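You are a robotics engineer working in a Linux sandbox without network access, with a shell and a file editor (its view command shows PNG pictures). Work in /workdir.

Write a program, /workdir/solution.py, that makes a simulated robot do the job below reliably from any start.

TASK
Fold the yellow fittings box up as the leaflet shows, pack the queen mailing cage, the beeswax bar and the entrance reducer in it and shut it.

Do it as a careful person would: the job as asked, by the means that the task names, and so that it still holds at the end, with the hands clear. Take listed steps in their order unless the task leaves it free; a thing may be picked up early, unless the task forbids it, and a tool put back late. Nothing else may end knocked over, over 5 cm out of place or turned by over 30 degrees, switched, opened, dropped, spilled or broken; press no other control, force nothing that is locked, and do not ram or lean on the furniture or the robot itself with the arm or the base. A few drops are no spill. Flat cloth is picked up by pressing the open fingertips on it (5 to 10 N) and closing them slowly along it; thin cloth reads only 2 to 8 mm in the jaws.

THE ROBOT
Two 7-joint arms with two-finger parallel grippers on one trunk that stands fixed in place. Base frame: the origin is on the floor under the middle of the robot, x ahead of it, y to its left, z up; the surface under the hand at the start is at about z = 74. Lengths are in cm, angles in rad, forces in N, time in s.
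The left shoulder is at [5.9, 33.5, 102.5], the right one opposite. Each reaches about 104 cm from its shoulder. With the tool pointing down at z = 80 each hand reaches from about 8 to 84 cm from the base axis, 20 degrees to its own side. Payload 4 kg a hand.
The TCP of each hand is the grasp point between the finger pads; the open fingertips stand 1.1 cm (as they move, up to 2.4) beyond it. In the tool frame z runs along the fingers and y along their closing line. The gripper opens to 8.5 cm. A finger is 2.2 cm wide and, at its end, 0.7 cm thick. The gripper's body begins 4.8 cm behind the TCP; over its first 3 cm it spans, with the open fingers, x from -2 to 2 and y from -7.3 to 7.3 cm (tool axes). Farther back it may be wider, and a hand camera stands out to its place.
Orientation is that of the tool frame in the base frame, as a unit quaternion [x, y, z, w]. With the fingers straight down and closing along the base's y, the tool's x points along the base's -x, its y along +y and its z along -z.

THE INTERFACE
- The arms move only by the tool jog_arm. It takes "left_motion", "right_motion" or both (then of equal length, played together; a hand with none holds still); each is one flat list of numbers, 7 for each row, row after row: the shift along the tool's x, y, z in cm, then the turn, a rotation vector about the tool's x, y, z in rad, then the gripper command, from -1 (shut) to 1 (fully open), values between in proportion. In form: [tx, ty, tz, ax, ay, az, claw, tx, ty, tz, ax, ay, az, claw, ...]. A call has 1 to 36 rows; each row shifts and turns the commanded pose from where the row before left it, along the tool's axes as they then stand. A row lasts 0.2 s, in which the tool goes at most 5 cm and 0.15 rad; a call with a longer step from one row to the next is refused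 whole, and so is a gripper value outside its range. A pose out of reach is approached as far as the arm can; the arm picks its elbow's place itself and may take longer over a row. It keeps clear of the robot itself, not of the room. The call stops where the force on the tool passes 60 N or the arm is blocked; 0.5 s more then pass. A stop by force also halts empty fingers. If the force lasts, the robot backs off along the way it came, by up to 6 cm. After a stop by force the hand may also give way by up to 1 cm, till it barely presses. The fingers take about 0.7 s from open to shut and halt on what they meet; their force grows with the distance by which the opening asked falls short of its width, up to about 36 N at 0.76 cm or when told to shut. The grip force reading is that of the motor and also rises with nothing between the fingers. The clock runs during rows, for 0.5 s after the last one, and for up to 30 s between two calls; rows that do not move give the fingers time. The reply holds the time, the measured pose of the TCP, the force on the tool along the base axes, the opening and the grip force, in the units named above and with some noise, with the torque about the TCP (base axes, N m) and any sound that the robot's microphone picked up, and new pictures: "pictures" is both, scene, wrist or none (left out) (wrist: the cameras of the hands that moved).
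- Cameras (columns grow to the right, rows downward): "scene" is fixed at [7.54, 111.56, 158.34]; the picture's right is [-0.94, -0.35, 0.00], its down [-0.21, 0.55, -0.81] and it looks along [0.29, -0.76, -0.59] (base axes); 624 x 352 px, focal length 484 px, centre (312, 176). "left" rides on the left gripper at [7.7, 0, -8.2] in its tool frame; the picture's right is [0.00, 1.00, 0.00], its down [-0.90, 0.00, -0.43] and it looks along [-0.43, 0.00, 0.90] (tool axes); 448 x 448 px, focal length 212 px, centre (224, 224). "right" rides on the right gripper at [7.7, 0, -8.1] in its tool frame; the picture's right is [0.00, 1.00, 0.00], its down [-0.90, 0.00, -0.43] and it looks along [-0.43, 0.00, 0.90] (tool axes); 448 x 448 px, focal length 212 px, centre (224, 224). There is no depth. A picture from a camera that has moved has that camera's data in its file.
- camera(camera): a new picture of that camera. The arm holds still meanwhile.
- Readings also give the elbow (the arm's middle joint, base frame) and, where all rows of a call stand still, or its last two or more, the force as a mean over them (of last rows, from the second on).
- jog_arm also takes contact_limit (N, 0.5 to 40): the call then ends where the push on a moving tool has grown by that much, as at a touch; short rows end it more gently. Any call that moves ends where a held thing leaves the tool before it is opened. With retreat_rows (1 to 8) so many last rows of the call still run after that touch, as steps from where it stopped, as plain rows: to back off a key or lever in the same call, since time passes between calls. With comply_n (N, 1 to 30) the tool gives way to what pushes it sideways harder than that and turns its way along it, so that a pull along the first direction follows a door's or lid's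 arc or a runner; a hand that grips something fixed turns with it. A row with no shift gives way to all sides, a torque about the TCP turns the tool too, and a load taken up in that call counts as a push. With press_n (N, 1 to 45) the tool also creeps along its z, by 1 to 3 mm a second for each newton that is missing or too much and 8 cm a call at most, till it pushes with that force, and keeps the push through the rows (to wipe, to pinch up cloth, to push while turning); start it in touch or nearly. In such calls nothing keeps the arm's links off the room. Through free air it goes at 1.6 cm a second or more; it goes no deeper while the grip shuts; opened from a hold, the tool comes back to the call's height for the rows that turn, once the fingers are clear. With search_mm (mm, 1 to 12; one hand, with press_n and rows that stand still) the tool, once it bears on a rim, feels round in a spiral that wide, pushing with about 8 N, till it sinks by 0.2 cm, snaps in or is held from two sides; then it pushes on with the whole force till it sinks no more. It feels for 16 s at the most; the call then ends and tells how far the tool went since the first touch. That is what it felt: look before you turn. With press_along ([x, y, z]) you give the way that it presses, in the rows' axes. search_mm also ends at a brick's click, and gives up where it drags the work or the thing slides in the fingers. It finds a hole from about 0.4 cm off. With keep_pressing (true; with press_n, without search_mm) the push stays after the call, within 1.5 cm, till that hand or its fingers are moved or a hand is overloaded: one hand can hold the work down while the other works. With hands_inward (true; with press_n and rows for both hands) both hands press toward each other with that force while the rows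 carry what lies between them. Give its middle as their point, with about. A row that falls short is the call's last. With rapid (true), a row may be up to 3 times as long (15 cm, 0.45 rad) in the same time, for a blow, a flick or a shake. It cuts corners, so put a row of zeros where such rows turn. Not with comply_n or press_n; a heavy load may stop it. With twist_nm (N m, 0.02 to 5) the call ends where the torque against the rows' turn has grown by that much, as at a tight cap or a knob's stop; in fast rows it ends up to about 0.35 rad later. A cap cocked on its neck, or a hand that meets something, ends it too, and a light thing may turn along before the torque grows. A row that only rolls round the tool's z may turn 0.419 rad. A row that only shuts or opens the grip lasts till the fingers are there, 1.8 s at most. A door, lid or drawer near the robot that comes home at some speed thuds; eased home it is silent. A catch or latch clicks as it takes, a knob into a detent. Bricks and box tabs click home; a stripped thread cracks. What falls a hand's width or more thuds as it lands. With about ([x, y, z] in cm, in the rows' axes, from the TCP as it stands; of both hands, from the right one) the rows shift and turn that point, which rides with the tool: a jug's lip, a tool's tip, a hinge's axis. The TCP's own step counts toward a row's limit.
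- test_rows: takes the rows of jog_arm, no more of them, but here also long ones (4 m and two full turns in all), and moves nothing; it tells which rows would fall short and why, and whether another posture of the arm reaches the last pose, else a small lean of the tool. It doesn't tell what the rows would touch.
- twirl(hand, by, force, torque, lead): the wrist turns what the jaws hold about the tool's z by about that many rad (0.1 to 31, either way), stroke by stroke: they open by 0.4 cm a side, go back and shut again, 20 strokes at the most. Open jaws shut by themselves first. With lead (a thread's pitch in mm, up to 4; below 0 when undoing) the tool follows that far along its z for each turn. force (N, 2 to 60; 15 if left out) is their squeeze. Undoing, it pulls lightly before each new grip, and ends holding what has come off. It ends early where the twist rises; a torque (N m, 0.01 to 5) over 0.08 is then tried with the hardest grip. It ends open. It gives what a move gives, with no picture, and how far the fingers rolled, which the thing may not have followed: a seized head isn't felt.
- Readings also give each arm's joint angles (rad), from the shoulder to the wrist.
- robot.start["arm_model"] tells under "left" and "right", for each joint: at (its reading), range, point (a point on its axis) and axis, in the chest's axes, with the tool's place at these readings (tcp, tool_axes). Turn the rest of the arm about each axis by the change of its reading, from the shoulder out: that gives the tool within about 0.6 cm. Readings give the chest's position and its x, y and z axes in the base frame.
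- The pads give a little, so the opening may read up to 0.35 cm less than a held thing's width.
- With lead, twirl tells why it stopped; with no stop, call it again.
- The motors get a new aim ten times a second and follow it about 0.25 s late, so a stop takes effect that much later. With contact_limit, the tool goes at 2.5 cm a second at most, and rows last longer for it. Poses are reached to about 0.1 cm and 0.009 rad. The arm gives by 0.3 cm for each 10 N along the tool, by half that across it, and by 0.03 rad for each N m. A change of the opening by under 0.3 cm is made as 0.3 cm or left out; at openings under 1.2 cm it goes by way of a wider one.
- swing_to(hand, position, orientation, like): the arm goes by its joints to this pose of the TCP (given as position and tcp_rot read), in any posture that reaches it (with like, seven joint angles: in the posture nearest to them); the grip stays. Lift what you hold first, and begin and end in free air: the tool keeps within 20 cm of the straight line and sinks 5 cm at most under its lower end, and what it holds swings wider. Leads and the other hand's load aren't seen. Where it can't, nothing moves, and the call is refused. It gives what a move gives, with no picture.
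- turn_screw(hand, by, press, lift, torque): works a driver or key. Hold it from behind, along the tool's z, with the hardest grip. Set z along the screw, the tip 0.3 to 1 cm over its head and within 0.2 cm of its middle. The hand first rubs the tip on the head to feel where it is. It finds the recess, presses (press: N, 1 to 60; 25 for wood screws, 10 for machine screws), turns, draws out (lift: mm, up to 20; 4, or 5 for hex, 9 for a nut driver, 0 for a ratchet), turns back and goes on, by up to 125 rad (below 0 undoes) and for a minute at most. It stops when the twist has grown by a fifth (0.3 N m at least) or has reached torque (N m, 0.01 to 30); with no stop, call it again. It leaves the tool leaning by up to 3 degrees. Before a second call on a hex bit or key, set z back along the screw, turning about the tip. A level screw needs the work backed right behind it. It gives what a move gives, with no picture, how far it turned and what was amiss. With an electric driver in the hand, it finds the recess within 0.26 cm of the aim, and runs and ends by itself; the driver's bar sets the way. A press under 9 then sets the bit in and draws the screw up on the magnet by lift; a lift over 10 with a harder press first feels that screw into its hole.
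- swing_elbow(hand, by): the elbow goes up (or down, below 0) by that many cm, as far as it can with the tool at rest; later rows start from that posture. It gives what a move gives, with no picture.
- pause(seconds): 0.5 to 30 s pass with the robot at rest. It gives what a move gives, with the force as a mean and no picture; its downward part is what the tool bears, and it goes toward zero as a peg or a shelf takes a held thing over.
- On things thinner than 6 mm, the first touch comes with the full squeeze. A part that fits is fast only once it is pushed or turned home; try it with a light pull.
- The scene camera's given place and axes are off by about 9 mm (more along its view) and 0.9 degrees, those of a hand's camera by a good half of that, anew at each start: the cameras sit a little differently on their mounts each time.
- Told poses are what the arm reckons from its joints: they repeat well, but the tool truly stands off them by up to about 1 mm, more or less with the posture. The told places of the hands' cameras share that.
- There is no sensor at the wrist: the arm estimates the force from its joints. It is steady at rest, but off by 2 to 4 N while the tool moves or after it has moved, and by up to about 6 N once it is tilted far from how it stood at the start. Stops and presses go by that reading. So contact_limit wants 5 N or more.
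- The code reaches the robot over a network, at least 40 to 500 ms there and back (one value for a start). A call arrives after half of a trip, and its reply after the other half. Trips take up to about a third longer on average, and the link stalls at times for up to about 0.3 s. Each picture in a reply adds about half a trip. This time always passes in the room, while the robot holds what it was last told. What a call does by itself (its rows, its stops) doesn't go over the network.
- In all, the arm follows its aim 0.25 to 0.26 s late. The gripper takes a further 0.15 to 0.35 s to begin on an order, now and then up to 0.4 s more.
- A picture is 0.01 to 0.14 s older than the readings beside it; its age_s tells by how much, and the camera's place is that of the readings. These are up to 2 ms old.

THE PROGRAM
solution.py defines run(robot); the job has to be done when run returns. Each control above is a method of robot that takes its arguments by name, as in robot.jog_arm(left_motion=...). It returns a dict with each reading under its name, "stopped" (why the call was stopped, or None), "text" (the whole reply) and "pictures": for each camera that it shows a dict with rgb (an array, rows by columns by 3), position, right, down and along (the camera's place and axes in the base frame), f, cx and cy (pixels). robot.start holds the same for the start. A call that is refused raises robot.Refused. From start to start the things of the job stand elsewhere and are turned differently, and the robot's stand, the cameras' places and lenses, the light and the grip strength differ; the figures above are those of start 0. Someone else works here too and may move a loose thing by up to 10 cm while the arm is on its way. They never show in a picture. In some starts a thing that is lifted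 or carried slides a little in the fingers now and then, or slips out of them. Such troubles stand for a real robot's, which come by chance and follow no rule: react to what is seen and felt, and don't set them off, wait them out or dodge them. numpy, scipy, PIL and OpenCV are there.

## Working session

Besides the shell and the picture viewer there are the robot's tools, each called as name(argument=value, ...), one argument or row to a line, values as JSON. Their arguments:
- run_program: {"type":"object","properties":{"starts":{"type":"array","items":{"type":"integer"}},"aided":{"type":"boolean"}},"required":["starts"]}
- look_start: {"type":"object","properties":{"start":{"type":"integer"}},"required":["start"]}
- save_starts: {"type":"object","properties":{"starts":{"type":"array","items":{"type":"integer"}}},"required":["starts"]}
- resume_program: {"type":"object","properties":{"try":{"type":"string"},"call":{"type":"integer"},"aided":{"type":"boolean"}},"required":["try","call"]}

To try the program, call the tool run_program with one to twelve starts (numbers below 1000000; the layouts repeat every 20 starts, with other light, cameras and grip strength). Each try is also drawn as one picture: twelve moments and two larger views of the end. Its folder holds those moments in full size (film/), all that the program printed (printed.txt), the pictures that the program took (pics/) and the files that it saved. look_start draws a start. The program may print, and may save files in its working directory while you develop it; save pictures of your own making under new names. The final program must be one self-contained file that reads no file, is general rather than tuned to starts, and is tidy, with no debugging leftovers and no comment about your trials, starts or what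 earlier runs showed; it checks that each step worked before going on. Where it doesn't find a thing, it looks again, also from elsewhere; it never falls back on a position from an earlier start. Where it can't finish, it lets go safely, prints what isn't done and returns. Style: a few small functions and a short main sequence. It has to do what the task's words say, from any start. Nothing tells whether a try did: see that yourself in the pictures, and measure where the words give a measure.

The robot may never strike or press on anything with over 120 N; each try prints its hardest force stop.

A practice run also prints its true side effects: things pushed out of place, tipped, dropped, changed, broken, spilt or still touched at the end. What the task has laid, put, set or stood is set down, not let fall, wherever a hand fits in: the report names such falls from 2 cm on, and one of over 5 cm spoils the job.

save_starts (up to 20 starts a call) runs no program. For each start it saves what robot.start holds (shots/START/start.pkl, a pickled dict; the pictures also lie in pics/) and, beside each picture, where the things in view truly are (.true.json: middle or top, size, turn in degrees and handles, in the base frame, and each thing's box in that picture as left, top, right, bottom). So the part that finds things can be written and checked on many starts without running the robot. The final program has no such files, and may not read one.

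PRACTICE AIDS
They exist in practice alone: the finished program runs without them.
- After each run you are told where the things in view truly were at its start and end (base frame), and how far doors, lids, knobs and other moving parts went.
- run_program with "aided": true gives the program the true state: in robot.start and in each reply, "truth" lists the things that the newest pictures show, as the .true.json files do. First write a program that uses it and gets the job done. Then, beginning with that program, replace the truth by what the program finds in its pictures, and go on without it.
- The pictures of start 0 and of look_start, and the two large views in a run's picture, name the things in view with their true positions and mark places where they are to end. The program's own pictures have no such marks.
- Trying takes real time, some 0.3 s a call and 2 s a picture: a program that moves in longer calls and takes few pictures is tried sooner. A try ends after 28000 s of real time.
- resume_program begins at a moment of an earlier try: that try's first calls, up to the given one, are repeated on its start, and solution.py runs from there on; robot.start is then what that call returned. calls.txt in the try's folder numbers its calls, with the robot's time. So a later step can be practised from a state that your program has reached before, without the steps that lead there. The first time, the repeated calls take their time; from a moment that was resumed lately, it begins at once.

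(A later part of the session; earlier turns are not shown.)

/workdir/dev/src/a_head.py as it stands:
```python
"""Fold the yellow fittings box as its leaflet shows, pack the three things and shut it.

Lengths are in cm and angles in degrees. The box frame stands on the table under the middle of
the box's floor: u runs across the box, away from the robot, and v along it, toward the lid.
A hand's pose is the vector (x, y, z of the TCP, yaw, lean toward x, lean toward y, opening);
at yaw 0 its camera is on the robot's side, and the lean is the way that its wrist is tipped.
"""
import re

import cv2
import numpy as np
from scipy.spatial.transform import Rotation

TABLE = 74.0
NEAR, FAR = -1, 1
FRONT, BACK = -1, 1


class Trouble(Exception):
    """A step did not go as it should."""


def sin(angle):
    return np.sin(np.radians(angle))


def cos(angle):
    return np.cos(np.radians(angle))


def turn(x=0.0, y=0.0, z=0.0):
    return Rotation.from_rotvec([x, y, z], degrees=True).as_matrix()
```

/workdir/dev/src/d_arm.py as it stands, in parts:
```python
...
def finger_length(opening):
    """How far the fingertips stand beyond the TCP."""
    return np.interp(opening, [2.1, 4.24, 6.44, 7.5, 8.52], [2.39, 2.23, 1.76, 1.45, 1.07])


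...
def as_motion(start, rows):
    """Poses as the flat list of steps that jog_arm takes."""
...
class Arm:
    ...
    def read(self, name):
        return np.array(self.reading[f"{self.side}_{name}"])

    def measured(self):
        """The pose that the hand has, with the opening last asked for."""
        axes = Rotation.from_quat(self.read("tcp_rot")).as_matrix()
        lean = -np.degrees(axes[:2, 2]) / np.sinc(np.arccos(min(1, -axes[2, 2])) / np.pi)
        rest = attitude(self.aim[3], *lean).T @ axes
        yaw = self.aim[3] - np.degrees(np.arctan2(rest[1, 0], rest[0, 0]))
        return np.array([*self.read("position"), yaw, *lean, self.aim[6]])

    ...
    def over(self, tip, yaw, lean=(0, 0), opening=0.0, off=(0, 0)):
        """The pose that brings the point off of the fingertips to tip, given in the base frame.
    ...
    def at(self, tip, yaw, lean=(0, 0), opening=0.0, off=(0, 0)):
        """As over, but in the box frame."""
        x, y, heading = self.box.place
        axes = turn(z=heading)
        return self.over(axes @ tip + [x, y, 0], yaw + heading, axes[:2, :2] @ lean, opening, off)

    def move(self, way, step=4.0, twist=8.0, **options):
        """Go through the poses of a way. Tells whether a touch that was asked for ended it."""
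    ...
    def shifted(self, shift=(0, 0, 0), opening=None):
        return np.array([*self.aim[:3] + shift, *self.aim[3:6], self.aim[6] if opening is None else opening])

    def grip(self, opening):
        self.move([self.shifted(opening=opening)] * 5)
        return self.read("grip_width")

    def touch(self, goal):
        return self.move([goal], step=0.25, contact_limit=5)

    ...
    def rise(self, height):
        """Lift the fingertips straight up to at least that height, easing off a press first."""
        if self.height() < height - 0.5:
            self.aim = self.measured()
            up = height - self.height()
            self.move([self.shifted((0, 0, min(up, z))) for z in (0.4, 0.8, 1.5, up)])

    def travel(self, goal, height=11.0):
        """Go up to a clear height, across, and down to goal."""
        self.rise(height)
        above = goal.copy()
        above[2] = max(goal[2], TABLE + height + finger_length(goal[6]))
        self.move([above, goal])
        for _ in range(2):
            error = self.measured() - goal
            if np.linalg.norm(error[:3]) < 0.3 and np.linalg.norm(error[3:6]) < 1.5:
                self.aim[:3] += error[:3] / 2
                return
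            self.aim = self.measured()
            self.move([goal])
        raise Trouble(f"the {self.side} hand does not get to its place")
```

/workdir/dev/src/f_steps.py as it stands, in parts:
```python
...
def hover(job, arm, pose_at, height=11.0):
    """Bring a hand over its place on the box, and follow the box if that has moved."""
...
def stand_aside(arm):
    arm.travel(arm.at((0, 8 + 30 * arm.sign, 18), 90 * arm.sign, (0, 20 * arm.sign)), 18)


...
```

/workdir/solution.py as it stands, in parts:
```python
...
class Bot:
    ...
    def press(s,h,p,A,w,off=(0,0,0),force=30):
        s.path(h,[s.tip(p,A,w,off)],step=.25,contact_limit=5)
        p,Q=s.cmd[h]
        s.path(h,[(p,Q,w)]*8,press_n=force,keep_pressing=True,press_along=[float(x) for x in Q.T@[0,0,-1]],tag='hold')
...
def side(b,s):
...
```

```bash
cd /workdir/dev/src; python3 - <<'E'
s=open('d_arm.py').read()
old=s[s.index("        for _ in range(2):\n            error"):]
new='''        for allowed in (0.2, 0.25, 0.5):
            error = self.measured() - goal
            if np.linalg.norm(error[:3]) < allowed and np.linalg.norm(error[3:6]) < 6 * allowed:
                self.aim[:3] += error[:3] / 2
                return
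            self.aim = self.measured()
            self.move([goal])
        raise Trouble(f"the {self.side} hand does not get to its place")


'''
open('d_arm.py','w').write(s.replace(old,new))
E
cat > g_rest.py <<'E'
# ---------------------------------------------------------------- carrying the things

def grasp_pose(arm, place, z, opening):
    """Across a thing that lies at place, with the camera on the robot's side."""
    yaw = (place[2] + 125) % 180 - 125
    return arm.over((*place[:2], z), yaw, opening=opening)


def pick_up(job, thing):
    arm, width = job.right, THINGS[thing]["size"][1]
    place = search(job, thing)
    for _ in range(4):
        arm.travel(grasp_pose(arm, place, 7, width + 2.5), 9)
        aimed, place = place, job.find(thing)
        if place is None:
            place = search(job, thing)
        elif np.linalg.norm((place - aimed)[:2]) < 2:
            break
    arm.move([grasp_pose(arm, place, z, width + 2.5) for z in (6, 3)])
    if arm.move([grasp_pose(arm, place, 0.3, width + 2.5)], step=0.5, contact_limit=7):
        raise Trouble(f"a finger came down on something beside the {thing}")
    if abs(arm.grip(width - 0.6) - width) > 0.45:
        raise Trouble(f"the {thing} is not between the fingers")
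    arm.carrying = True


def set_down(job, pose_at):
    arm = job.right
    opening = arm.aim[6]
    arm.travel(pose_at(6.5, opening), 8)
    if arm.read("grip_width") < opening + 0.2:
        raise Trouble("the thing slipped out of the fingers")
    arm.move([pose_at(3, opening)], step=1, contact_limit=6)
    arm.touch(pose_at(0.2, opening))
    arm.carrying = False
    arm.grip(opening + 1.5)
    arm.rise(11)


def pack(job, thing):
    def pose_at(z, opening):
        return job.right.at((THINGS[thing]["slot"], 0.2, z), -90, opening=opening)

    pick_up(job, thing)
    job.right.travel(job.right.at((0, -14, 8), -90, opening=job.right.aim[6]), 8)
    job.look()
    set_down(job, pose_at)
    return True


def search(job, thing):
    for x, y, yaw in ((50, -14, -90), (50, -12, 0), (42, 5, 0), (62, -10, 0), (36, -15, 0)):
        job.right.travel(job.right.over((x, y, 20), yaw, opening=8.5), 12)
        place = job.find(thing)
        if place is not None:
            return place
    raise Trouble(f"the {thing} is nowhere to be seen")


# ---------------------------------------------------------------- making room

def survey(job):
    """Look at the blank from all sides, to learn the cameras' true places and the free table."""
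    x, y, _ = job.box.place
    views = []
    for arm, other in ((job.right, job.left), (job.left, job.right)):
        other.travel(other.over((48, y + 38 * other.sign, 22), 90 * other.sign), 18)
        for yaw, height in ((0, 22), (90, 13), (180, 18)):
            yaw *= arm.sign
            arm.travel(arm.over((x + 4 * cos(yaw), y + 4 + 4 * sin(yaw), height), yaw, opening=8.5), height)
            views.append(job.snap(arm))
    job.learn(views)


def clear_away(job, thing):
    """Move a thing that lies on the blank or in its way to a free spot."""
    place = search(job, thing)
    spot = job.spot_for(thing, place)
    if spot is None:
        return True
    job.left.travel(job.left.over((45, 45, 20), 90), 18)
    pick_up(job, thing)
    set_down(job, lambda z, opening: grasp_pose(job.right, spot, z, opening))
    return False


def slide_blank(job):
    """Draw the blank to the work place with the fingertips of both hands."""
    box, spots = job.box, {job.left: (-2, 22), job.right: (-2, -2)}

    def poses(z):
        return {arm: arm.at((*spot, z), 90 * arm.sign, opening=3) for arm, spot in spots.items()}

    job.left.travel(poses(11)[job.left])
    hover(job, job.right, lambda z: poses(z)[job.right])
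    if np.all(np.abs(job.work_place - box.place) < [1.0, 1.5, 2.5]):
        return True
    for arm in spots:
        arm.travel(poses(1.5)[arm])
        arm.touch(poses(-0.5)[arm])
    start, ways = box.place, []
    for share in np.linspace(0, 1, 21):
        box.place = start + (job.work_place - start) * share
        ways.append(poses(0))
    motions = {arm.side + "_motion": as_motion(ways[0][arm], [way[arm] for way in ways[:1] * 4 + ways]) for arm in spots}
    reading = job.robot.jog_arm(**motions, press_n=6)
    for arm in spots:
        arm.reading = reading
        arm.aim = arm.measured()
    for arm in spots:
        arm.rise(11)
    return False


E
cat > z_aid.py <<'E'
import pickle, time
np.set_printoptions(precision=2, suppress=True, linewidth=200)
def log(*a):
    with open('log.txt','a') as f: print(*a,file=f)
TRUE={'left side':'near side','right side':'far side','left front ear':'near front ear','right front ear':'far front ear','left back ear':'near back ear','right back ear':'far back ear','front wall':'front wall','wall top':'wall top','inner wall':'inner wall','back wall':'back wall','lid':'lid','lid flap':'flap','left lid wing':'near wing','right lid wing':'far wing'}
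def short(n): return ''.join(w[0] for w in n.split()).upper() if ' ' in n else n.upper()[:3]
def true_state(truths):
    T={}
    for t in truths: T[t['name'].replace('yellow fittings box','').strip() or 'box']=t
    A=[];B=[]
    for n,q in (('box',(0,0)),('back wall',(0,7.65)),('front wall',(0,-7.65)),('left side',(-8.65,0)),('right side',(8.65,0))):
        if n in T: A.append(q); B.append(T[n]['centre' if n=='box' else 'pivot'][:2])
    place=None
    if 'box' in T:
        A=np.array(A,float);B=np.array(B); yaw=T['box']['yaw']
        if len(A)>2:
            a=A-A.mean(0); c=B-B.mean(0); yaw=np.degrees(np.arctan2((a[:,0]*c[:,1]-a[:,1]*c[:,0]).sum(),(a*c).sum()))
        place=np.array([*(B.mean(0)-turn(z=yaw)[:2,:2]@A.mean(0)),yaw])
    return place,{TRUE[n]:T[n]['now'] for n in T if n in TRUE},T
class Spy:
    "wraps the robot: counts calls, logs stops, keeps the newest truth"
    def __init__(s,robot):
        s._r=robot; s.start=robot.start; s.Refused=robot.Refused; s.n=0; s.truth={}; s.fresh=[]; s.elbow=99; s.note(robot.start)
    def note(s,r):
        for t in r.get('truth') or []: s.truth[t['name']]=t; s.fresh.append(t)
    def __getattr__(s,name):
        def call(**k):
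            r=getattr(s._r,name)(**k); s.n+=1; s.note(r)
            if name=='jog_arm':
                s.elbow=min(s.elbow,r['right_elbow'][1]) if s.n>6 else s.elbow
                if r['stopped'] and 'as was asked' not in r['stopped']: log('   %d STOP'%s.n,r['stopped'][:150])
                extra=[l for l in r['text'].split('\n') if not l.startswith(('left_','right_','chest','time','left joints','right joints','stopped','truth'))]
                if extra and not r['stopped']: log('   %d TEXT'%s.n,str(extra)[:200])
            return r
        return call
E
cat > y_aided.py <<'E'
NAMES={NEAR:'near',FAR:'far'}
THINGS={'queen mailing cage':dict(size=(8.2,3.2,1.9),slot=-4.6),'beeswax bar':dict(size=(8.4,3.4,1.8),slot=4.6),'entrance reducer':dict(size=(11,1.9,1.9),slot=0)}
class Box:
    def __init__(s): s.place=None; s.angles={n:0 for n in TRUE.values()}; s.pinned=False
    def expect(s,a): s.angles.update(a)
class Job:
    def __init__(s,robot):
        s.robot=robot=Spy(robot); s.box=Box(); s.left,s.right=Arm(robot,'left',s.box),Arm(robot,'right',s.box)
        s.box.place,a,_=true_state(robot.start['truth']); s.box.angles.update(a); s.k=0; s.stage=''; s.things={}
    def snap(s,arm): return s.robot.camera(camera=arm.side)['pictures'][arm.side]
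    def dump(s,kind,pics,**k):
        s.k+=1
        pics=[{**p,'rgb':cv2.imencode('.png',p['rgb'])[1]} for p in pics]
        pickle.dump(dict(kind=kind,stage=s.stage,pics=pics,truth=s.robot.fresh,known=dict(s.robot.truth),place=s.box.place,angles=dict(s.box.angles),pinned=s.box.pinned,n=s.robot.n,hands={a.side:a.measured() for a in (s.left,s.right)},**k),open('d%03d.pkl'%s.k,'wb'))
    def look(s,*panels):
        s.robot.fresh=[]; pics=[s.snap(s.left),s.snap(s.right)]
        s.dump('look',pics,panels=panels)
        place,a,T=true_state(s.robot.fresh); old=s.box.place
        if place is not None: s.box.place=place
        miss=[p for p in panels if p not in a]
        s.box.angles.update(a); d=s.box.place-old
        if panels or np.abs(d).max()>.7 or place is None: log('  %d look%d'%(s.robot.n,s.k),s.box.place,'moved',d,' '.join('%s=%.0f'%(short(n),v) for n,v in a.items() if n in panels or (panels and abs(v)>1 and not 84<v<94)),'MISSING %s'%miss if miss else '')
    def find(s,thing):
        s.robot.fresh=[]; s.dump('find',[s.snap(s.right)],thing=thing)
        for t in s.robot.fresh:
            if t['name']==thing: return np.array([*t['centre'][:2],t['yaw']])
    def learn(s,views):
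        s.dump('survey',views)
        t=s.robot.truth['fittings box leaflet']; d=turn(z=t['yaw']); c=np.array(t['centre'])
        foot=np.array([c+d@[k,-9.65,0] for k in np.linspace(-21,21,43)]); near=foot[(foot[:,1]>18)&(foot[:,1]<42),0]
        s.work_place=np.array([min(44,near.min()-19 if len(near) else 44),20,0]); log('work',s.work_place,'foot',foot[0],foot[-1])
    def spot_for(s,thing,place):
        def body(p,n): return np.array([p[:2]+k*np.array([cos(p[2]),sin(p[2])])*THINGS[n]['size'][0]/2 for k in (-1,-.5,0,.5,1)])
        def inzone(pts,m):
            for f in np.linspace(0,1,8):
                p=s.box.place+(s.work_place-s.box.place)*f; q=(pts-p[:2])@turn(z=p[2])[:2,:2]
                if np.any((abs(q[:,0])<14+m)&(q[:,1]>-18-m-3*(f==1))): return True
        if not inzone(body(place,thing),2): return None
        oth=[body(np.array([*t['centre'][:2],t['yaw']]),n) for n,t in s.robot.truth.items() if n in THINGS and n!=thing]
        best=[]
        for x in range(37,60,2):
            for y in range(-30,-5,2):
                p=np.array([x,y,0.]); b=body(p,thing)
                if y>s.table_end+4 and not inzone(b,3): best.append((min(9,min([np.linalg.norm(b[:,None]-o,axis=2).min() for o in oth]+[9]))+y*.02,x,y))
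        log('  aside',thing,max(best)); return np.array([*max(best)[1:],0.])
def attempt(job,name,step,*args,tries=3):
    for k in range(tries):
        job.stage=name; log('== %d'%job.robot.n,name,k,'t',job.left.reading['time_s'],'elbow',job.robot.elbow); job.robot.elbow=99
        try:
            if step(job,*args) is not False and job.stage: return
        except Trouble as t:
            log('  TROUBLE',t)
            if step not in (pack,clear_away): raise
            job.right.carrying=False; job.right.grip(7); job.right.rise(12)
    raise Trouble(name)
def steps(job):
    yield 'survey',survey
    for t in THINGS: yield 'clear '+t,clear_away,t
    yield 'slide',slide_blank
    yield 'near side',fold_side,NEAR
    yield 'far side',fold_side,FAR
    yield 'front ears',fold_front_ears
    yield 'roll',roll_front
    yield 'seat',seat_tabs
    yield 'back ears',fold_back_ears
    yield 'raise',raise_back,18.2
    yield 'lay',lay_lid_back
    yield 'crease',crease_lid
    yield 'stand',stand_lid_up
    for t in THINGS: yield 'pack '+t,pack,t
    yield 'shut',shut_lid
def run(robot):
    job=Job(robot); job.table_end=robot.start['right_position'][1]-4; on=FIRST is None
    try:
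        for s in steps(job):
            on|=s[0]==FIRST
            if on: attempt(job,s[0],lambda j,*a,f=s[1]:(lambda r:True if r is None else bool(r))(f(j,*a)),*s[2:],tries=4 if s[1] in(slide_blank,pack,clear_away) else 1) if s[1] not in (pack,clear_away) else attempt(job,*s,tries=4)
            if s[0]==LAST: break
        else:
            stand_aside(job.right); job.look('lid'); robot.pause(seconds=10); job.look('lid')
        log('DONE')
    except Trouble as t: log('FAILED',job.stage,t); job.look()
E
cat > ../mk2 <<'E'
#!/bin/bash
# mk2 [first] [last]: aided build
cd /workdir/dev/src; cat a_head.py d_arm.py f_steps.py g_rest.py z_aid.py y_aided.py > /workdir/solution.py
echo "FIRST=${1:-None}; LAST=${2:-None}" >> /workdir/solution.py; python3 -m py_compile /workdir/solution.py
E
chmod +x ../mk2; ../mk2 None "'slide'"
```

```text
(no output)
```

run_program(
  starts=[3],
  aided=true,
)

```text
start 3: the program ran to its end; ended at 177 s after 98 calls; force stops 0; side effects: none; picture: runs/042_start3/film.png
truly, at the start (base frame, cm): yellow fittings box middle [58.8, 3.2, 74.2], turned 1.0 degrees; queen mailing cage middle [43.7, -24.8, 75.0], turned -91.0 degrees; yellow fittings box inside top [58.8, 3.4, 74.3], turned 1.0 degrees; beeswax bar middle [51.6, -24.8, 74.9], turned 68.0 degrees; entrance reducer middle [63.5, -13.3, 75.2], turned -106.0 degrees; yellow fittings box left back ear middle [47.5, 13.1, 74.2], turned to 0.0 degrees (shut 90.0, open 0.0); yellow fittings box left side middle [47.7, 3.0, 74.2], turned to -0.0 degrees (shut 90.0, open 0.0); yellow fittings box left lid wing middle [48.4, 23.0, 74.1], turned to 0.0 degrees (shut 90.0, open 0.0); yellow fittings box back wall middle [58.6, 13.3, 74.1], turned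 to -0.0 degrees (shut 90.0, open 0.0); yellow fittings box left front ear middle [47.9, -7.2, 74.2], turned to -0.0 degrees (shut 90.0, open 0.0); yellow fittings box lid middle [58.4, 22.8, 74.1], turned to 0.0 degrees (shut 90.0, open 0.0); yellow fittings box inner wall middle [59.0, -12.3, 74.1], turned to 0.0 degrees (shut 90.0, open 0.0); yellow fittings box front wall middle [58.9, -6.9, 74.2], turned to -0.0 degrees (shut 90.0, open 0.0); yellow fittings box wall top middle [59.0, -9.6, 74.1], turned to 0.0 degrees (shut 90.0, open 0.0); yellow fittings box right back ear middle [69.6, 13.4, 74.2], turned to 0.0 degrees (shut 90.0, open 0.0); yellow fittings box lid flap middle [58.3, 31.9, 74.1], turned to 0.0 degrees (shut 90.0, open 0.0)
truly, at the end (base frame, cm): yellow fittings box middle [44.9, 19.9, 74.2], turned -1.0 degrees; queen mailing cage middle [43.7, -24.8, 75.0], turned -91.0 degrees; yellow fittings box inside top [44.9, 20.0, 74.3], turned -1.0 degrees; entrance reducer middle [57.0, -18.0, 74.9], turned 0.0 degrees; yellow fittings box lid middle [45.2, 39.5, 74.1], turned to 0.0 degrees (shut 90.0, open 0.0); yellow fittings box left lid wing middle [35.2, 40.0, 74.2], turned to 0.2 degrees (shut 90.0, open 0.0); yellow fittings box lid flap middle [45.3, 48.6, 74.2], turned to 0.1 degrees (shut 90.0, open 0.0); yellow fittings box left side middle [33.9, 20.0, 74.2], turned to 0.2 degrees (shut 90.0, open 0.0); yellow fittings box front wall middle [44.8, 9.8, 74.2], turned to 0.0 degrees (shut 90.0, open 0.0); yellow fittings box wall top middle [44.7, 7.1, 74.2], turned to -0.0 degrees (shut 90.0, open 0.0); yellow fittings box left front ear middle [33.7, 9.8, 74.2], turned to 0.2 degrees (shut 90.0, open 0.0); yellow fittings box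 back wall middle [45.1, 30.0, 74.2], turned to -0.0 degrees (shut 90.0, open 0.0); yellow fittings box right lid wing middle [55.2, 39.7, 74.2], turned to 0.1 degrees (shut 90.0, open 0.0); yellow fittings box inner wall middle [44.7, 4.4, 74.2], turned to 0.0 degrees (shut 90.0, open 0.0); yellow fittings box right side middle [56.0, 19.7, 74.2], turned to 0.1 degrees (shut 90.0, open 0.0); yellow fittings box left back ear middle [34.0, 30.1, 74.2], turned to 0.3 degrees (shut 90.0, open 0.0)
truly, parts that move: yellow fittings box left back ear turns from 90 (shut) to 0 (open) degrees: 0 at the start, 0 to 0.3 on the way, 0.3 at the end; yellow fittings box left side turns from 90 (shut) to 0 (open) degrees: -0 at the start, -0 to 0.2 on the way, 0.2 at the end; yellow fittings box left lid wing turns from 90 (shut) to 0 (open) degrees: 0 at the start, 0 to 0.2 on the way, 0.2 at the end; yellow fittings box back wall turns from 90 (shut) to 0 (open) degrees: -0 at the start, -0 to -0 on the way, -0 at the end; yellow fittings box left front ear turns from 90 (shut) to 0 (open) degrees: -0 at the start, -0 to 0.2 on the way, 0.2 at the end; yellow fittings box lid turns from 90 (shut) to 0 (open) degrees: 0 at the start, 0 to 0 on the way, 0 at the end; yellow fittings box inner wall turns from 90 (shut) to 0 (open) degrees: 0 at the start, 0 to 0 on the way, 0 at the end; yellow fittings box front wall turns from 90 (shut) to 0 (open) degrees: -0 at the start, -0 to -0 on the way, 0 at the end
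```

```bash
cd /workdir; dev/l 200; cat $(ls -dt runs/* | head -1)/printed.txt | tail
```

```text
== 0 survey 0 t 0.0 elbow 99
work [44 20  0] foot [74.94 42.22 87.3 ] [72.01  0.32 87.3 ]
== 16 clear queen mailing cage 0 t 33.0 elbow -51.5
== 18 clear beeswax bar 0 t 33.0 elbow -39.4
== 20 clear entrance reducer 0 t 33.0 elbow -39.39
  aside entrance reducer (np.float64(2.738873256154065), 57, -18)
== 37 clear entrance reducer 1 t 43.0 elbow -44.61
== 40 slide 0 t 43.0 elbow -44.39
== 51 slide 1 t 97.1 elbow -38.63
  56 look9 [51.74 14.46 -1.75] moved [ 7.74 -5.54 -1.75]  
== 66 slide 2 t 123.8 elbow -15.91
  71 look11 [47.44 18.54 -1.75] moved [ 3.44 -1.46 -1.75]  
== 81 slide 3 t 149.7 elbow -12.51
  86 look13 [45.51 19.57 -1.52] moved [ 1.51 -0.43 -1.52]  
FAILED slide slide
  98 look15 [44.92 19.88 -0.7 ] moved [ 0.92 -0.12 -0.7 ]  
```

```bash
cd /workdir; dev/mk2; cat >> solution.py <<'E'
def run(robot):
    robot.start['truth']=robot.start.get('truth') or []
    job=Job.__new__(Job); job.robot=robot=Spy(robot); job.box=Box(); job.left,job.right=Arm(robot,'left',job.box),Arm(robot,'right',job.box); job.k=0; job.stage=''
    job.box.place=np.array([58.8,3.2,1.]); arm=job.right
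    job.left.travel(job.left.over((45,45,20),90),18)
    for F,step,w,d in ((3,1,3,(-4,0)),(8,1,3,(-4,0)),(16,1,3,(-4,0)),(8,.3,3,(0,4)),(8,3,3,(0,4)),(8,1,0,(0,4)),(25,1,3,(0,4))):
        at=lambda z,dd=(0,0):arm.at((dd[0],6+dd[1],z),-90,opening=w)
        hover(job,arm,at); p0=job.box.place.copy()
        arm.move([at(1.5)]); arm.touch(at(-.5)); arm.press(F); z=arm.height()
        arm.move([arm.shifted((*d,0))],step=step,press_n=F); f=arm.read('force'); tip=arm.measured()[:3]-at(.3)[:3]
        arm.rise(11); job.look(); log(F,step,w,d,'z',z,'F',f,'tip',tip,'box',job.box.place-p0)
E
```

```text
(no output)
```

resume_program(
  try="042_start3",
  call=40,
  aided=true,
)

```text
start 3: the program ran to its end; ended at 182 s after 77 calls; force stops 0; side effects: none; picture: runs/043_start3/film.png
truly, at the start (base frame, cm): yellow fittings box middle [58.8, 3.2, 74.2], turned 1.0 degrees; queen mailing cage middle [43.7, -24.8, 75.0], turned -91.0 degrees; yellow fittings box inside top [58.8, 3.4, 74.3], turned 1.0 degrees; beeswax bar middle [51.6, -24.8, 74.9], turned 68.0 degrees; entrance reducer middle [63.5, -13.3, 75.2], turned -106.0 degrees; yellow fittings box left back ear middle [47.5, 13.1, 74.2], turned to 0.0 degrees (shut 90.0, open 0.0); yellow fittings box left side middle [47.7, 3.0, 74.2], turned to -0.0 degrees (shut 90.0, open 0.0); yellow fittings box left lid wing middle [48.4, 23.0, 74.1], turned to 0.0 degrees (shut 90.0, open 0.0); yellow fittings box back wall middle [58.6, 13.3, 74.1], turned to -0.0 degrees (shut 90.0, open 0.0); yellow fittings box left front ear middle [47.9, -7.2, 74.2], turned to -0.0 degrees (shut 90.0, open 0.0); yellow fittings box lid middle [58.4, 22.8, 74.1], turned to 0.0 degrees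 (shut 90.0, open 0.0); yellow fittings box inner wall middle [59.0, -12.3, 74.1], turned to 0.0 degrees (shut 90.0, open 0.0); yellow fittings box front wall middle [58.9, -6.9, 74.2], turned to -0.0 degrees (shut 90.0, open 0.0); yellow fittings box wall top middle [59.0, -9.6, 74.1], turned to 0.0 degrees (shut 90.0, open 0.0); yellow fittings box right back ear middle [69.6, 13.4, 74.2], turned to 0.0 degrees (shut 90.0, open 0.0); yellow fittings box lid flap middle [58.3, 31.9, 74.1], turned to 0.0 degrees (shut 90.0, open 0.0)
truly, at the end (base frame, cm): yellow fittings box middle [53.3, 14.2, 74.1], turned 0.0 degrees; yellow fittings box inside top [53.3, 14.3, 74.3], turned 0.0 degrees; yellow fittings box back wall middle [53.4, 24.2, 74.2], turned to 0.0 degrees (shut 90.0, open 0.0); yellow fittings box left back ear middle [42.3, 24.2, 74.2], turned to 0.4 degrees (shut 90.0, open 0.0); yellow fittings box right back ear middle [64.4, 24.2, 74.2], turned to 0.4 degrees (shut 90.0, open 0.0); yellow fittings box left side middle [42.3, 14.2, 74.2], turned to 0.7 degrees (shut 90.0, open 0.0); yellow fittings box right side middle [64.4, 14.2, 74.2], turned to 0.5 degrees (shut 90.0, open 0.0); yellow fittings box lid middle [53.4, 33.8, 74.2], turned to -0.0 degrees (shut 90.0, open 0.0); yellow fittings box front wall middle [53.3, 4.1, 74.2], turned to 0.2 degrees (shut 90.0, open 0.0); yellow fittings box left lid wing middle [43.3, 34.1, 74.2], turned to 0.0 degrees (shut 90.0, open 0.0); yellow fittings box right lid wing middle [63.4, 34.1, 74.2], turned to 0.1 degrees (shut 90.0, open 0.0); yellow fittings box wall top middle [53.3, 1.4, 74.2], turned to -0.1 degrees (shut 90.0, open 0.0); yellow fittings box left front ear middle [42.3, 3.9,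 74.2], turned to 0.2 degrees (shut 90.0, open 0.0); yellow fittings box right front ear middle [64.4, 3.9, 74.2], turned to 0.3 degrees (shut 90.0, open 0.0); yellow fittings box lid flap middle [53.4, 42.9, 74.1], turned to 0.0 degrees (shut 90.0, open 0.0); yellow fittings box inner wall middle [53.3, -1.3, 74.2], turned to -0.0 degrees (shut 90.0, open 0.0)
truly, parts that move: yellow fittings box left back ear turns from 90 (shut) to 0 (open) degrees: 0 at the start, 0 to 0.4 on the way, 0.4 at the end; yellow fittings box left side turns from 90 (shut) to 0 (open) degrees: -0 at the start, -0 to 0.7 on the way, 0.7 at the end; yellow fittings box left lid wing turns from 90 (shut) to 0 (open) degrees: 0 at the start, 0 to 0 on the way, 0 at the end; yellow fittings box back wall turns from 90 (shut) to 0 (open) degrees: -0 at the start, -0 to 0.2 on the way, 0 at the end; yellow fittings box left front ear turns from 90 (shut) to 0 (open) degrees: -0 at the start, -0 to 0.2 on the way, 0.2 at the end; yellow fittings box lid turns from 90 (shut) to 0 (open) degrees: 0 at the start, -0.2 to 0 on the way, -0 at the end; yellow fittings box inner wall turns from 90 (shut) to 0 (open) degrees: 0 at the start, 0 to 0 on the way, -0 at the end; yellow fittings box front wall turns from 90 (shut) to 0 (open) degrees: -0 at the start, -0 to 0.4 on the way, 0.2 at the end
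```

```bash
cd /workdir; dev/l 200 | grep -v look; cat $(ls -dt runs/* | head -1)/printed.txt | tail; sed -n 38,52p runs/042_start3/calls.txt
```

```text
3 1 3 (-4, 0) z 0.31732689206073417 F [ 1.  -0.1  2.1] tip [-4.04 -0.02  0.02] box [-1.22  0.02  0.53]
8 1 3 (-4, 0) z 0.2772897196261681 F [5.  0.4 7.5] tip [-3.57  0.08 -0.  ] box [-2.2   0.04 -0.18]
   30 STOP stopped in row 5 (right hand): the held thing left the tool; the commanded pose is now the measured one
16 1 3 (-4, 0) z 0.2810373019034529 F [ 7.3  0.5 14.4] tip [-3.27  0.15 -0.09] box [-2.74  0.06  0.02]
8 0.3 3 (0, 4) z 0.2872943661107712 F [-0.5 -4.   7.4] tip [ 0.17  3.93 -0.  ] box [ 0.04  3.32 -0.53]
8 3 3 (0, 4) z 0.3072989995633577 F [ 0.9 -4.1  6.8] tip [0.22 3.82 0.02] box [ 0.    1.68 -0.  ]
8 1 0 (0, 4) z 0.26000954923802055 F [-0.9 -4.5  8. ] tip [ 0.21  3.94 -0.02] box [ 0.18  2.14 -0.18]
   74 STOP stopped in row 3 (right hand): the held thing left the tool; the commanded pose is now the measured one
25 1 3 (0, 4) z 0.20708800926641402 F [  0.5 -10.3  23.3] tip [ 0.62  3.91 -0.11] box [ 0.6   3.64 -0.51]
38 71.9 s jog_arm
39 75.3 s jog_arm
40 75.6 s camera
41 78.3 s jog_arm
42 80.3 s jog_arm
43 80.7 s camera
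44 81.1 s camera
45 82.9 s jog_arm
46 85.3 s jog_arm
47 87.1 s jog_arm
48 89.2 s jog_arm
49 95.0 s jog_arm
50 97.1 s jog_arm
51 99.8 s jog_arm
52 101.0 s jog_arm
```

```bash
cd /workdir/dev/src; python3 - <<'E'
s=open('g_rest.py').read()
s=s.replace("np.linspace(0, 1, 21)","np.linspace(0, 1, 30)").replace("ways[:1] * 4 + ways","ways[:1] * 5 + ways").replace("press_n=6","press_n=15")
open('g_rest.py','w').write(s)
s=open('y_aided.py').read()
s=s.replace("'t',job.left.reading['time_s']","'t',max(a.reading['time_s'] for a in (job.left,job.right))").replace("tries=4 if s[1] in(slide_blank","tries=6 if s[1] in(slide_blank")
open('y_aided.py','w').write(s)
E
../mk2
```

```text
(no output)
```

run_program(
  starts=[3],
  aided=true,
)

```text
start 3: the program ran to its end; ended at 413 s after 222 calls; force stops 0; side effects: kit box inner is still touched; picture: runs/044_start3/film.png
truly, at the start (base frame, cm): yellow fittings box middle [58.8, 3.2, 74.2], turned 1.0 degrees; queen mailing cage middle [43.7, -24.8, 75.0], turned -91.0 degrees; yellow fittings box inside top [58.8, 3.4, 74.3], turned 1.0 degrees; beeswax bar middle [51.6, -24.8, 74.9], turned 68.0 degrees; entrance reducer middle [63.5, -13.3, 75.2], turned -106.0 degrees; yellow fittings box left back ear middle [47.5, 13.1, 74.2], turned to 0.0 degrees (shut 90.0, open 0.0); yellow fittings box left side middle [47.7, 3.0, 74.2], turned to -0.0 degrees (shut 90.0, open 0.0); yellow fittings box left lid wing middle [48.4, 23.0, 74.1], turned to 0.0 degrees (shut 90.0, open 0.0); yellow fittings box back wall middle [58.6, 13.3, 74.1], turned to -0.0 degrees (shut 90.0, open 0.0); yellow fittings box left front ear middle [47.9, -7.2, 74.2], turned to -0.0 degrees (shut 90.0,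 open 0.0); yellow fittings box lid middle [58.4, 22.8, 74.1], turned to 0.0 degrees (shut 90.0, open 0.0); yellow fittings box inner wall middle [59.0, -12.3, 74.1], turned to 0.0 degrees (shut 90.0, open 0.0); yellow fittings box front wall middle [58.9, -6.9, 74.2], turned to -0.0 degrees (shut 90.0, open 0.0); yellow fittings box wall top middle [59.0, -9.6, 74.1], turned to 0.0 degrees (shut 90.0, open 0.0); yellow fittings box right back ear middle [69.6, 13.4, 74.2], turned to 0.0 degrees (shut 90.0, open 0.0); yellow fittings box lid flap middle [58.3, 31.9, 74.1], turned to 0.0 degrees (shut 90.0, open 0.0)
truly, at the end (base frame, cm): yellow fittings box middle [45.7, 20.0, 74.1], turned 1.0 degrees; yellow fittings box inside top [45.7, 20.2, 74.3], turned 1.0 degrees; beeswax bar middle [51.6, -24.8, 74.9], turned 68.0 degrees; entrance reducer middle [57.1, -18.0, 74.9], turned 0.0 degrees; yellow fittings box right front ear middle [51.7, 12.8, 76.6], turned to 89.3 degrees (shut 90.0, open 0.0); yellow fittings box wall top middle [45.9, 12.4, 79.2], turned to 54.8 degrees (shut 90.0, open 0.0); yellow fittings box inner wall middle [45.9, 14.0, 77.4], turned to 93.6 degrees (shut 90.0, open 0.0); yellow fittings box front wall middle [45.9, 12.3, 76.6], turned to 87.0 degrees (shut 90.0, open 0.0); yellow fittings box right side middle [54.4, 20.3, 76.6], turned to 88.2 degrees (shut 90.0, open 0.0); yellow fittings box left front ear middle [40.1, 12.6, 76.6], turned to 89.3 degrees (shut 90.0, open 0.0); yellow fittings box left side middle [37.0, 19.8, 76.6], turned to 88.2 degrees (shut 90.0, open 0.0); yellow fittings box right back ear middle [55.7, 29.8, 76.5], turned to -34.2 degrees (shut 90.0, open 0.0); yellow fittings box back wall middle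 [45.5, 30.1, 74.1], turned to 0.0 degrees (shut 90.0, open 0.0); yellow fittings box left back ear middle [35.2, 29.4, 76.5], turned to -34.3 degrees (shut 90.0, open 0.0); yellow fittings box lid middle [45.2, 39.7, 74.1], turned to -0.0 degrees (shut 90.0, open 0.0); yellow fittings box right lid wing middle [55.3, 40.2, 74.2], turned to 0.3 degrees (shut 90.0, open 0.0)
truly, parts that move: yellow fittings box left back ear turns from 90 (shut) to 0 (open) degrees: 0 at the start, -72.5 to 0.2 on the way, -34.3 at the end; yellow fittings box left side turns from 90 (shut) to 0 (open) degrees: -0 at the start, -0 to 159.3 on the way, 88.2 at the end; yellow fittings box left lid wing turns from 90 (shut) to 0 (open) degrees: 0 at the start, 0 to 0.7 on the way, 0.6 at the end; yellow fittings box back wall turns from 90 (shut) to 0 (open) degrees: -0 at the start, -1.8 to 0.4 on the way, 0 at the end; yellow fittings box left front ear turns from 90 (shut) to 0 (open) degrees: -0 at the start, -72.6 to 104.5 on the way, 89.3 at the end; yellow fittings box lid turns from 90 (shut) to 0 (open) degrees: 0 at the start, -0.9 to 0 on the way, -0 at the end; yellow fittings box inner wall turns from 90 (shut) to 0 (open) degrees: 0 at the start, -1 to 123.2 on the way, 93.6 at the end; yellow fittings box front wall turns from 90 (shut) to 0 (open) degrees: -0 at the start, -0.1 to 92.3 on the way, 87 at the end
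```

```bash
cd /workdir; dev/l 200; cat $(ls -dt runs/* | head -1)/printed.txt | tail
```

```text
== 0 survey 0 t 0.0 elbow 99
work [44 20  0] foot [74.94 42.22 87.3 ] [72.01  0.32 87.3 ]
== 16 clear queen mailing cage 0 t 33.0 elbow -51.5
== 18 clear beeswax bar 0 t 35.6 elbow -39.3
== 20 clear entrance reducer 0 t 37.3 elbow -39.3
  aside entrance reducer (np.float64(2.738873256154065), 57, -18)
== 36 clear entrance reducer 1 t 68.7 elbow -44.51
== 39 slide 0 t 73.8 elbow -44.21
== 50 slide 1 t 99.5 elbow -38.92
  56 look9 [48.91 17.43  1.52] moved [ 4.91 -2.57  1.52]  
== 66 slide 2 t 128.3 elbow -13.91
  72 look11 [45.89 19.43  2.23] moved [ 1.89 -0.57  2.23]  
   82 STOP stopped in row 5 (right hand): the held thing left the tool; the commanded pose is now the measured one
== 83 slide 3 t 157.7 elbow -12.3
  88 look13 [44.88 19.8   1.4 ] moved [ 0.88 -0.2   1.4 ]  
== 88 near side 0 t 161.8 elbow -11.9
  106 look16 [45.44 19.78  1.24] moved [ 0.52  0.   -0.16] NS=26 
  118 look18 [45.34 19.78  1.24] moved [-0.1  0.  -0. ] NS=87 NBE=-34 NFE=-34 
== 118 far side 0 t 213.6 elbow -11.1
  137 look21 [45.28 20.02  1.4 ] moved [-0.08  0.18  0.35] NBE=-34 NFE=-34 FS=32 
   147 STOP stopped in row 3 (right hand): the held thing left the tool; the commanded pose is now the measured one
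  150 look23 [45.34 20.1   1.23] moved [0.02 0.04 0.02] FS=86 FFE=-35 FBE=-35 NFE=-34 NBE=-34 
== 150 front ears 0 t 262.5 elbow -3.01
   151 TEXT ['right hand out of reach, approached as far as the arm can: row 4 (row 4: the arm would meet the other arm; short by 1.4 cm and 0.0 rad)']
  165 look26 [45.36 20.1   1.23] moved [0. 0. 0.] NFE=78 NS=82 FBE=-35 NBE=-34 
  171 look28 [45.36 20.1   1.23] moved [0. 0. 0.] FFE=77 FS=82 NS=82 FBE=-35 NBE=-34 NFE=78 
== 171 roll 0 t 308.0 elbow -17.58
  185 look31 [45.48 20.32  1.4 ] moved [0. 0. 0.] FS=82 NS=82 FBE=-35 NBE=-34 NFE=78 FFE=77 WT=8 FW=-0 
  199 look34 [45.56 20.36  1.42] moved [0.02 0.   0.  ] FS=81 NS=82 FBE=-34 NBE=-34 WT=11 NFE=78 FFE=77 FW=15 
   204 STOP stopped in row 15 (right hand): the held thing left the tool; the commanded pose is now the measured one
== 205 seat 0 t 377.9 elbow -17.91
   206 STOP stopped in row 1 (right hand): the held thing left the tool; the commanded pose is now the measured one
FAILED seat seat
```

```bash
cd /workdir/dev/src; python3 - <<'E'
s=open('z_aid.py').read()
s=s.replace("            r=getattr(s._r,name)(**k); s.n+=1; s.note(r)\n","""            if VERBOSE and name=='jog_arm': k['pictures']='both'
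            r=getattr(s._r,name)(**k); s.n+=1; s.note(r)
            if name=='jog_arm' and s.box is not None:
                h='left' if 'left_motion' in k else 'right'; Q=Rotation.from_quat(r[h+'_tcp_rot']).as_matrix(); B=turn(z=s.box.place[2])
                tip=B.T@(r[h+'_position']+Q[:,2]*finger_length(r[h+'_grip_width'])-[*s.box.place[:2],74])
                line='%d %s %s tip %s F %s w %.2f %s'%(s.n,sys._getframe(2).f_code.co_name,h[0],tip,np.round(B.T@r[h+'_force']),r[h+'_grip_width'],'touch' if r['stopped'] else '')
                if VERBOSE:
                    p,a,_=true_state(r.get('truth') or []); log('     ',line,'' if p is None else B[:2,:2].T@(p-s.box.place)[:2],' '.join('%s=%.0f'%(short(n),v) for n,v in a.items() if n in VERBOSE))
                with open('moves.txt','a') as f: print(line,r[h+'_elbow'],r[h+'_joint angles'],file=f)
""").replace("s.elbow=99; s.note","s.elbow=99; s.box=None; s.note").replace("import pickle, time","import pickle, time, sys")
open('z_aid.py','w').write(s)
s=open('y_aided.py').read()
s=s.replace("s.box.place,a,_=true_state(robot.start['truth']); s.box.angles.update(a);","""robot.fresh+=[] if FIRST is None else sum([robot._r.camera(camera=c)['truth'] for c in ('left','right','scene')],[])
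        s.box.place,a,_=true_state(robot.fresh); s.box.angles.update(a); robot.box=s.box; s.work_place=np.array([44,20,0.]);""")
open('y_aided.py','w').write(s)
E
cat > ../mk2 <<'E'
#!/bin/bash
# mk2 [first] [last] [verbose panels]: aided build
cd /workdir/dev/src; cat a_head.py d_arm.py f_steps.py g_rest.py z_aid.py y_aided.py > /workdir/solution.py
echo "FIRST=${1:-None}; LAST=${2:-None}; VERBOSE=${3:-None}" >> /workdir/solution.py; python3 -m py_compile /workdir/solution.py
E
../mk2 "'roll'" "'seat'" "('front wall','wall top','inner wall','near front ear','far front ear')"
```

```text
(no output)
```

resume_program(
  try="044_start3",
  call=169,
  aided=true,
)

```text
start 3: the program ran to its end; ended at 413 s after 48 calls; force stops 0; side effects: none; picture: runs/045_start3/film.png
truly, at the start (base frame, cm): yellow fittings box middle [58.8, 3.2, 74.2], turned 1.0 degrees; queen mailing cage middle [43.7, -24.8, 75.0], turned -91.0 degrees; yellow fittings box inside top [58.8, 3.4, 74.3], turned 1.0 degrees; beeswax bar middle [51.6, -24.8, 74.9], turned 68.0 degrees; entrance reducer middle [63.5, -13.3, 75.2], turned -106.0 degrees; yellow fittings box left back ear middle [47.5, 13.1, 74.2], turned to 0.0 degrees (shut 90.0, open 0.0); yellow fittings box left side middle [47.7, 3.0, 74.2], turned to -0.0 degrees (shut 90.0, open 0.0); yellow fittings box left lid wing middle [48.4, 23.0, 74.1], turned to 0.0 degrees (shut 90.0, open 0.0); yellow fittings box back wall middle [58.6, 13.3, 74.1], turned to -0.0 degrees (shut 90.0, open 0.0); yellow fittings box left front ear middle [47.9, -7.2, 74.2], turned to -0.0 degrees (shut 90.0, open 0.0); yellow fittings box lid middle [58.4, 22.8, 74.1], turned to 0.0 degrees (shut 90.0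, open 0.0); yellow fittings box inner wall middle [59.0, -12.3, 74.1], turned to 0.0 degrees (shut 90.0, open 0.0); yellow fittings box front wall middle [58.9, -6.9, 74.2], turned to -0.0 degrees (shut 90.0, open 0.0); yellow fittings box wall top middle [59.0, -9.6, 74.1], turned to 0.0 degrees (shut 90.0, open 0.0); yellow fittings box right back ear middle [69.6, 13.4, 74.2], turned to 0.0 degrees (shut 90.0, open 0.0); yellow fittings box lid flap middle [58.3, 31.9, 74.1], turned to 0.0 degrees (shut 90.0, open 0.0)
truly, at the end (base frame, cm): yellow fittings box middle [45.5, 20.2, 74.2], turned 2.0 degrees; yellow fittings box inside top [45.5, 20.4, 74.3], turned 2.0 degrees; beeswax bar middle [51.6, -24.8, 74.9], turned 68.0 degrees; entrance reducer middle [57.1, -18.0, 74.9], turned 0.0 degrees; yellow fittings box right front ear middle [51.5, 13.1, 76.6], turned to 89.6 degrees (shut 90.0, open 0.0); yellow fittings box wall top middle [45.8, 12.9, 79.0], turned to 89.9 degrees (shut 90.0, open 0.0); yellow fittings box inner wall middle [45.8, 13.2, 76.6], turned to 89.2 degrees (shut 90.0, open 0.0); yellow fittings box front wall middle [45.8, 12.5, 76.6], turned to 89.4 degrees (shut 90.0, open 0.0); yellow fittings box right side middle [54.2, 20.5, 76.6], turned to 89.3 degrees (shut 90.0, open 0.0); yellow fittings box left side middle [36.8, 19.9, 76.6], turned to 89.3 degrees (shut 90.0, open 0.0); yellow fittings box right back ear middle [55.3, 30.1, 76.5], turned to -34.2 degrees (shut 90.0, open 0.0); yellow fittings box back wall middle [45.1, 30.3, 74.2], turned to -0.0 degrees (shut 90.0, open 0.0); yellow fittings box left back ear middle [35.0, 29.4, 76.5], turned to -34.3 degrees (shut 90.0, open 0.0); yellow fittings box lid middle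 [44.8, 39.8, 74.1], turned to 0.0 degrees (shut 90.0, open 0.0); yellow fittings box right lid wing middle [54.8, 40.5, 74.2], turned to 0.3 degrees (shut 90.0, open 0.0); yellow fittings box left lid wing middle [34.7, 39.8, 74.2], turned to 0.5 degrees (shut 90.0, open 0.0)
truly, parts that move: yellow fittings box left back ear turns from 90 (shut) to 0 (open) degrees: 0 at the start, -72.5 to 0.2 on the way, -34.3 at the end; yellow fittings box left side turns from 90 (shut) to 0 (open) degrees: -0 at the start, -0 to 159.3 on the way, 89.3 at the end; yellow fittings box left lid wing turns from 90 (shut) to 0 (open) degrees: 0 at the start, 0 to 0.7 on the way, 0.5 at the end; yellow fittings box back wall turns from 90 (shut) to 0 (open) degrees: -0 at the start, -1.7 to 0.4 on the way, -0 at the end; yellow fittings box left front ear turns from 90 (shut) to 0 (open) degrees: -0 at the start, -72.6 to 103.9 on the way, 89.6 at the end; yellow fittings box lid turns from 90 (shut) to 0 (open) degrees: 0 at the start, -0.6 to 0 on the way, 0 at the end; yellow fittings box inner wall turns from 90 (shut) to 0 (open) degrees: 0 at the start, -0.5 to 121 on the way, 89.2 at the end; yellow fittings box front wall turns from 90 (shut) to 0 (open) degrees: -0 at the start, -0.1 to 92.2 on the way, 89.4 at the end
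```

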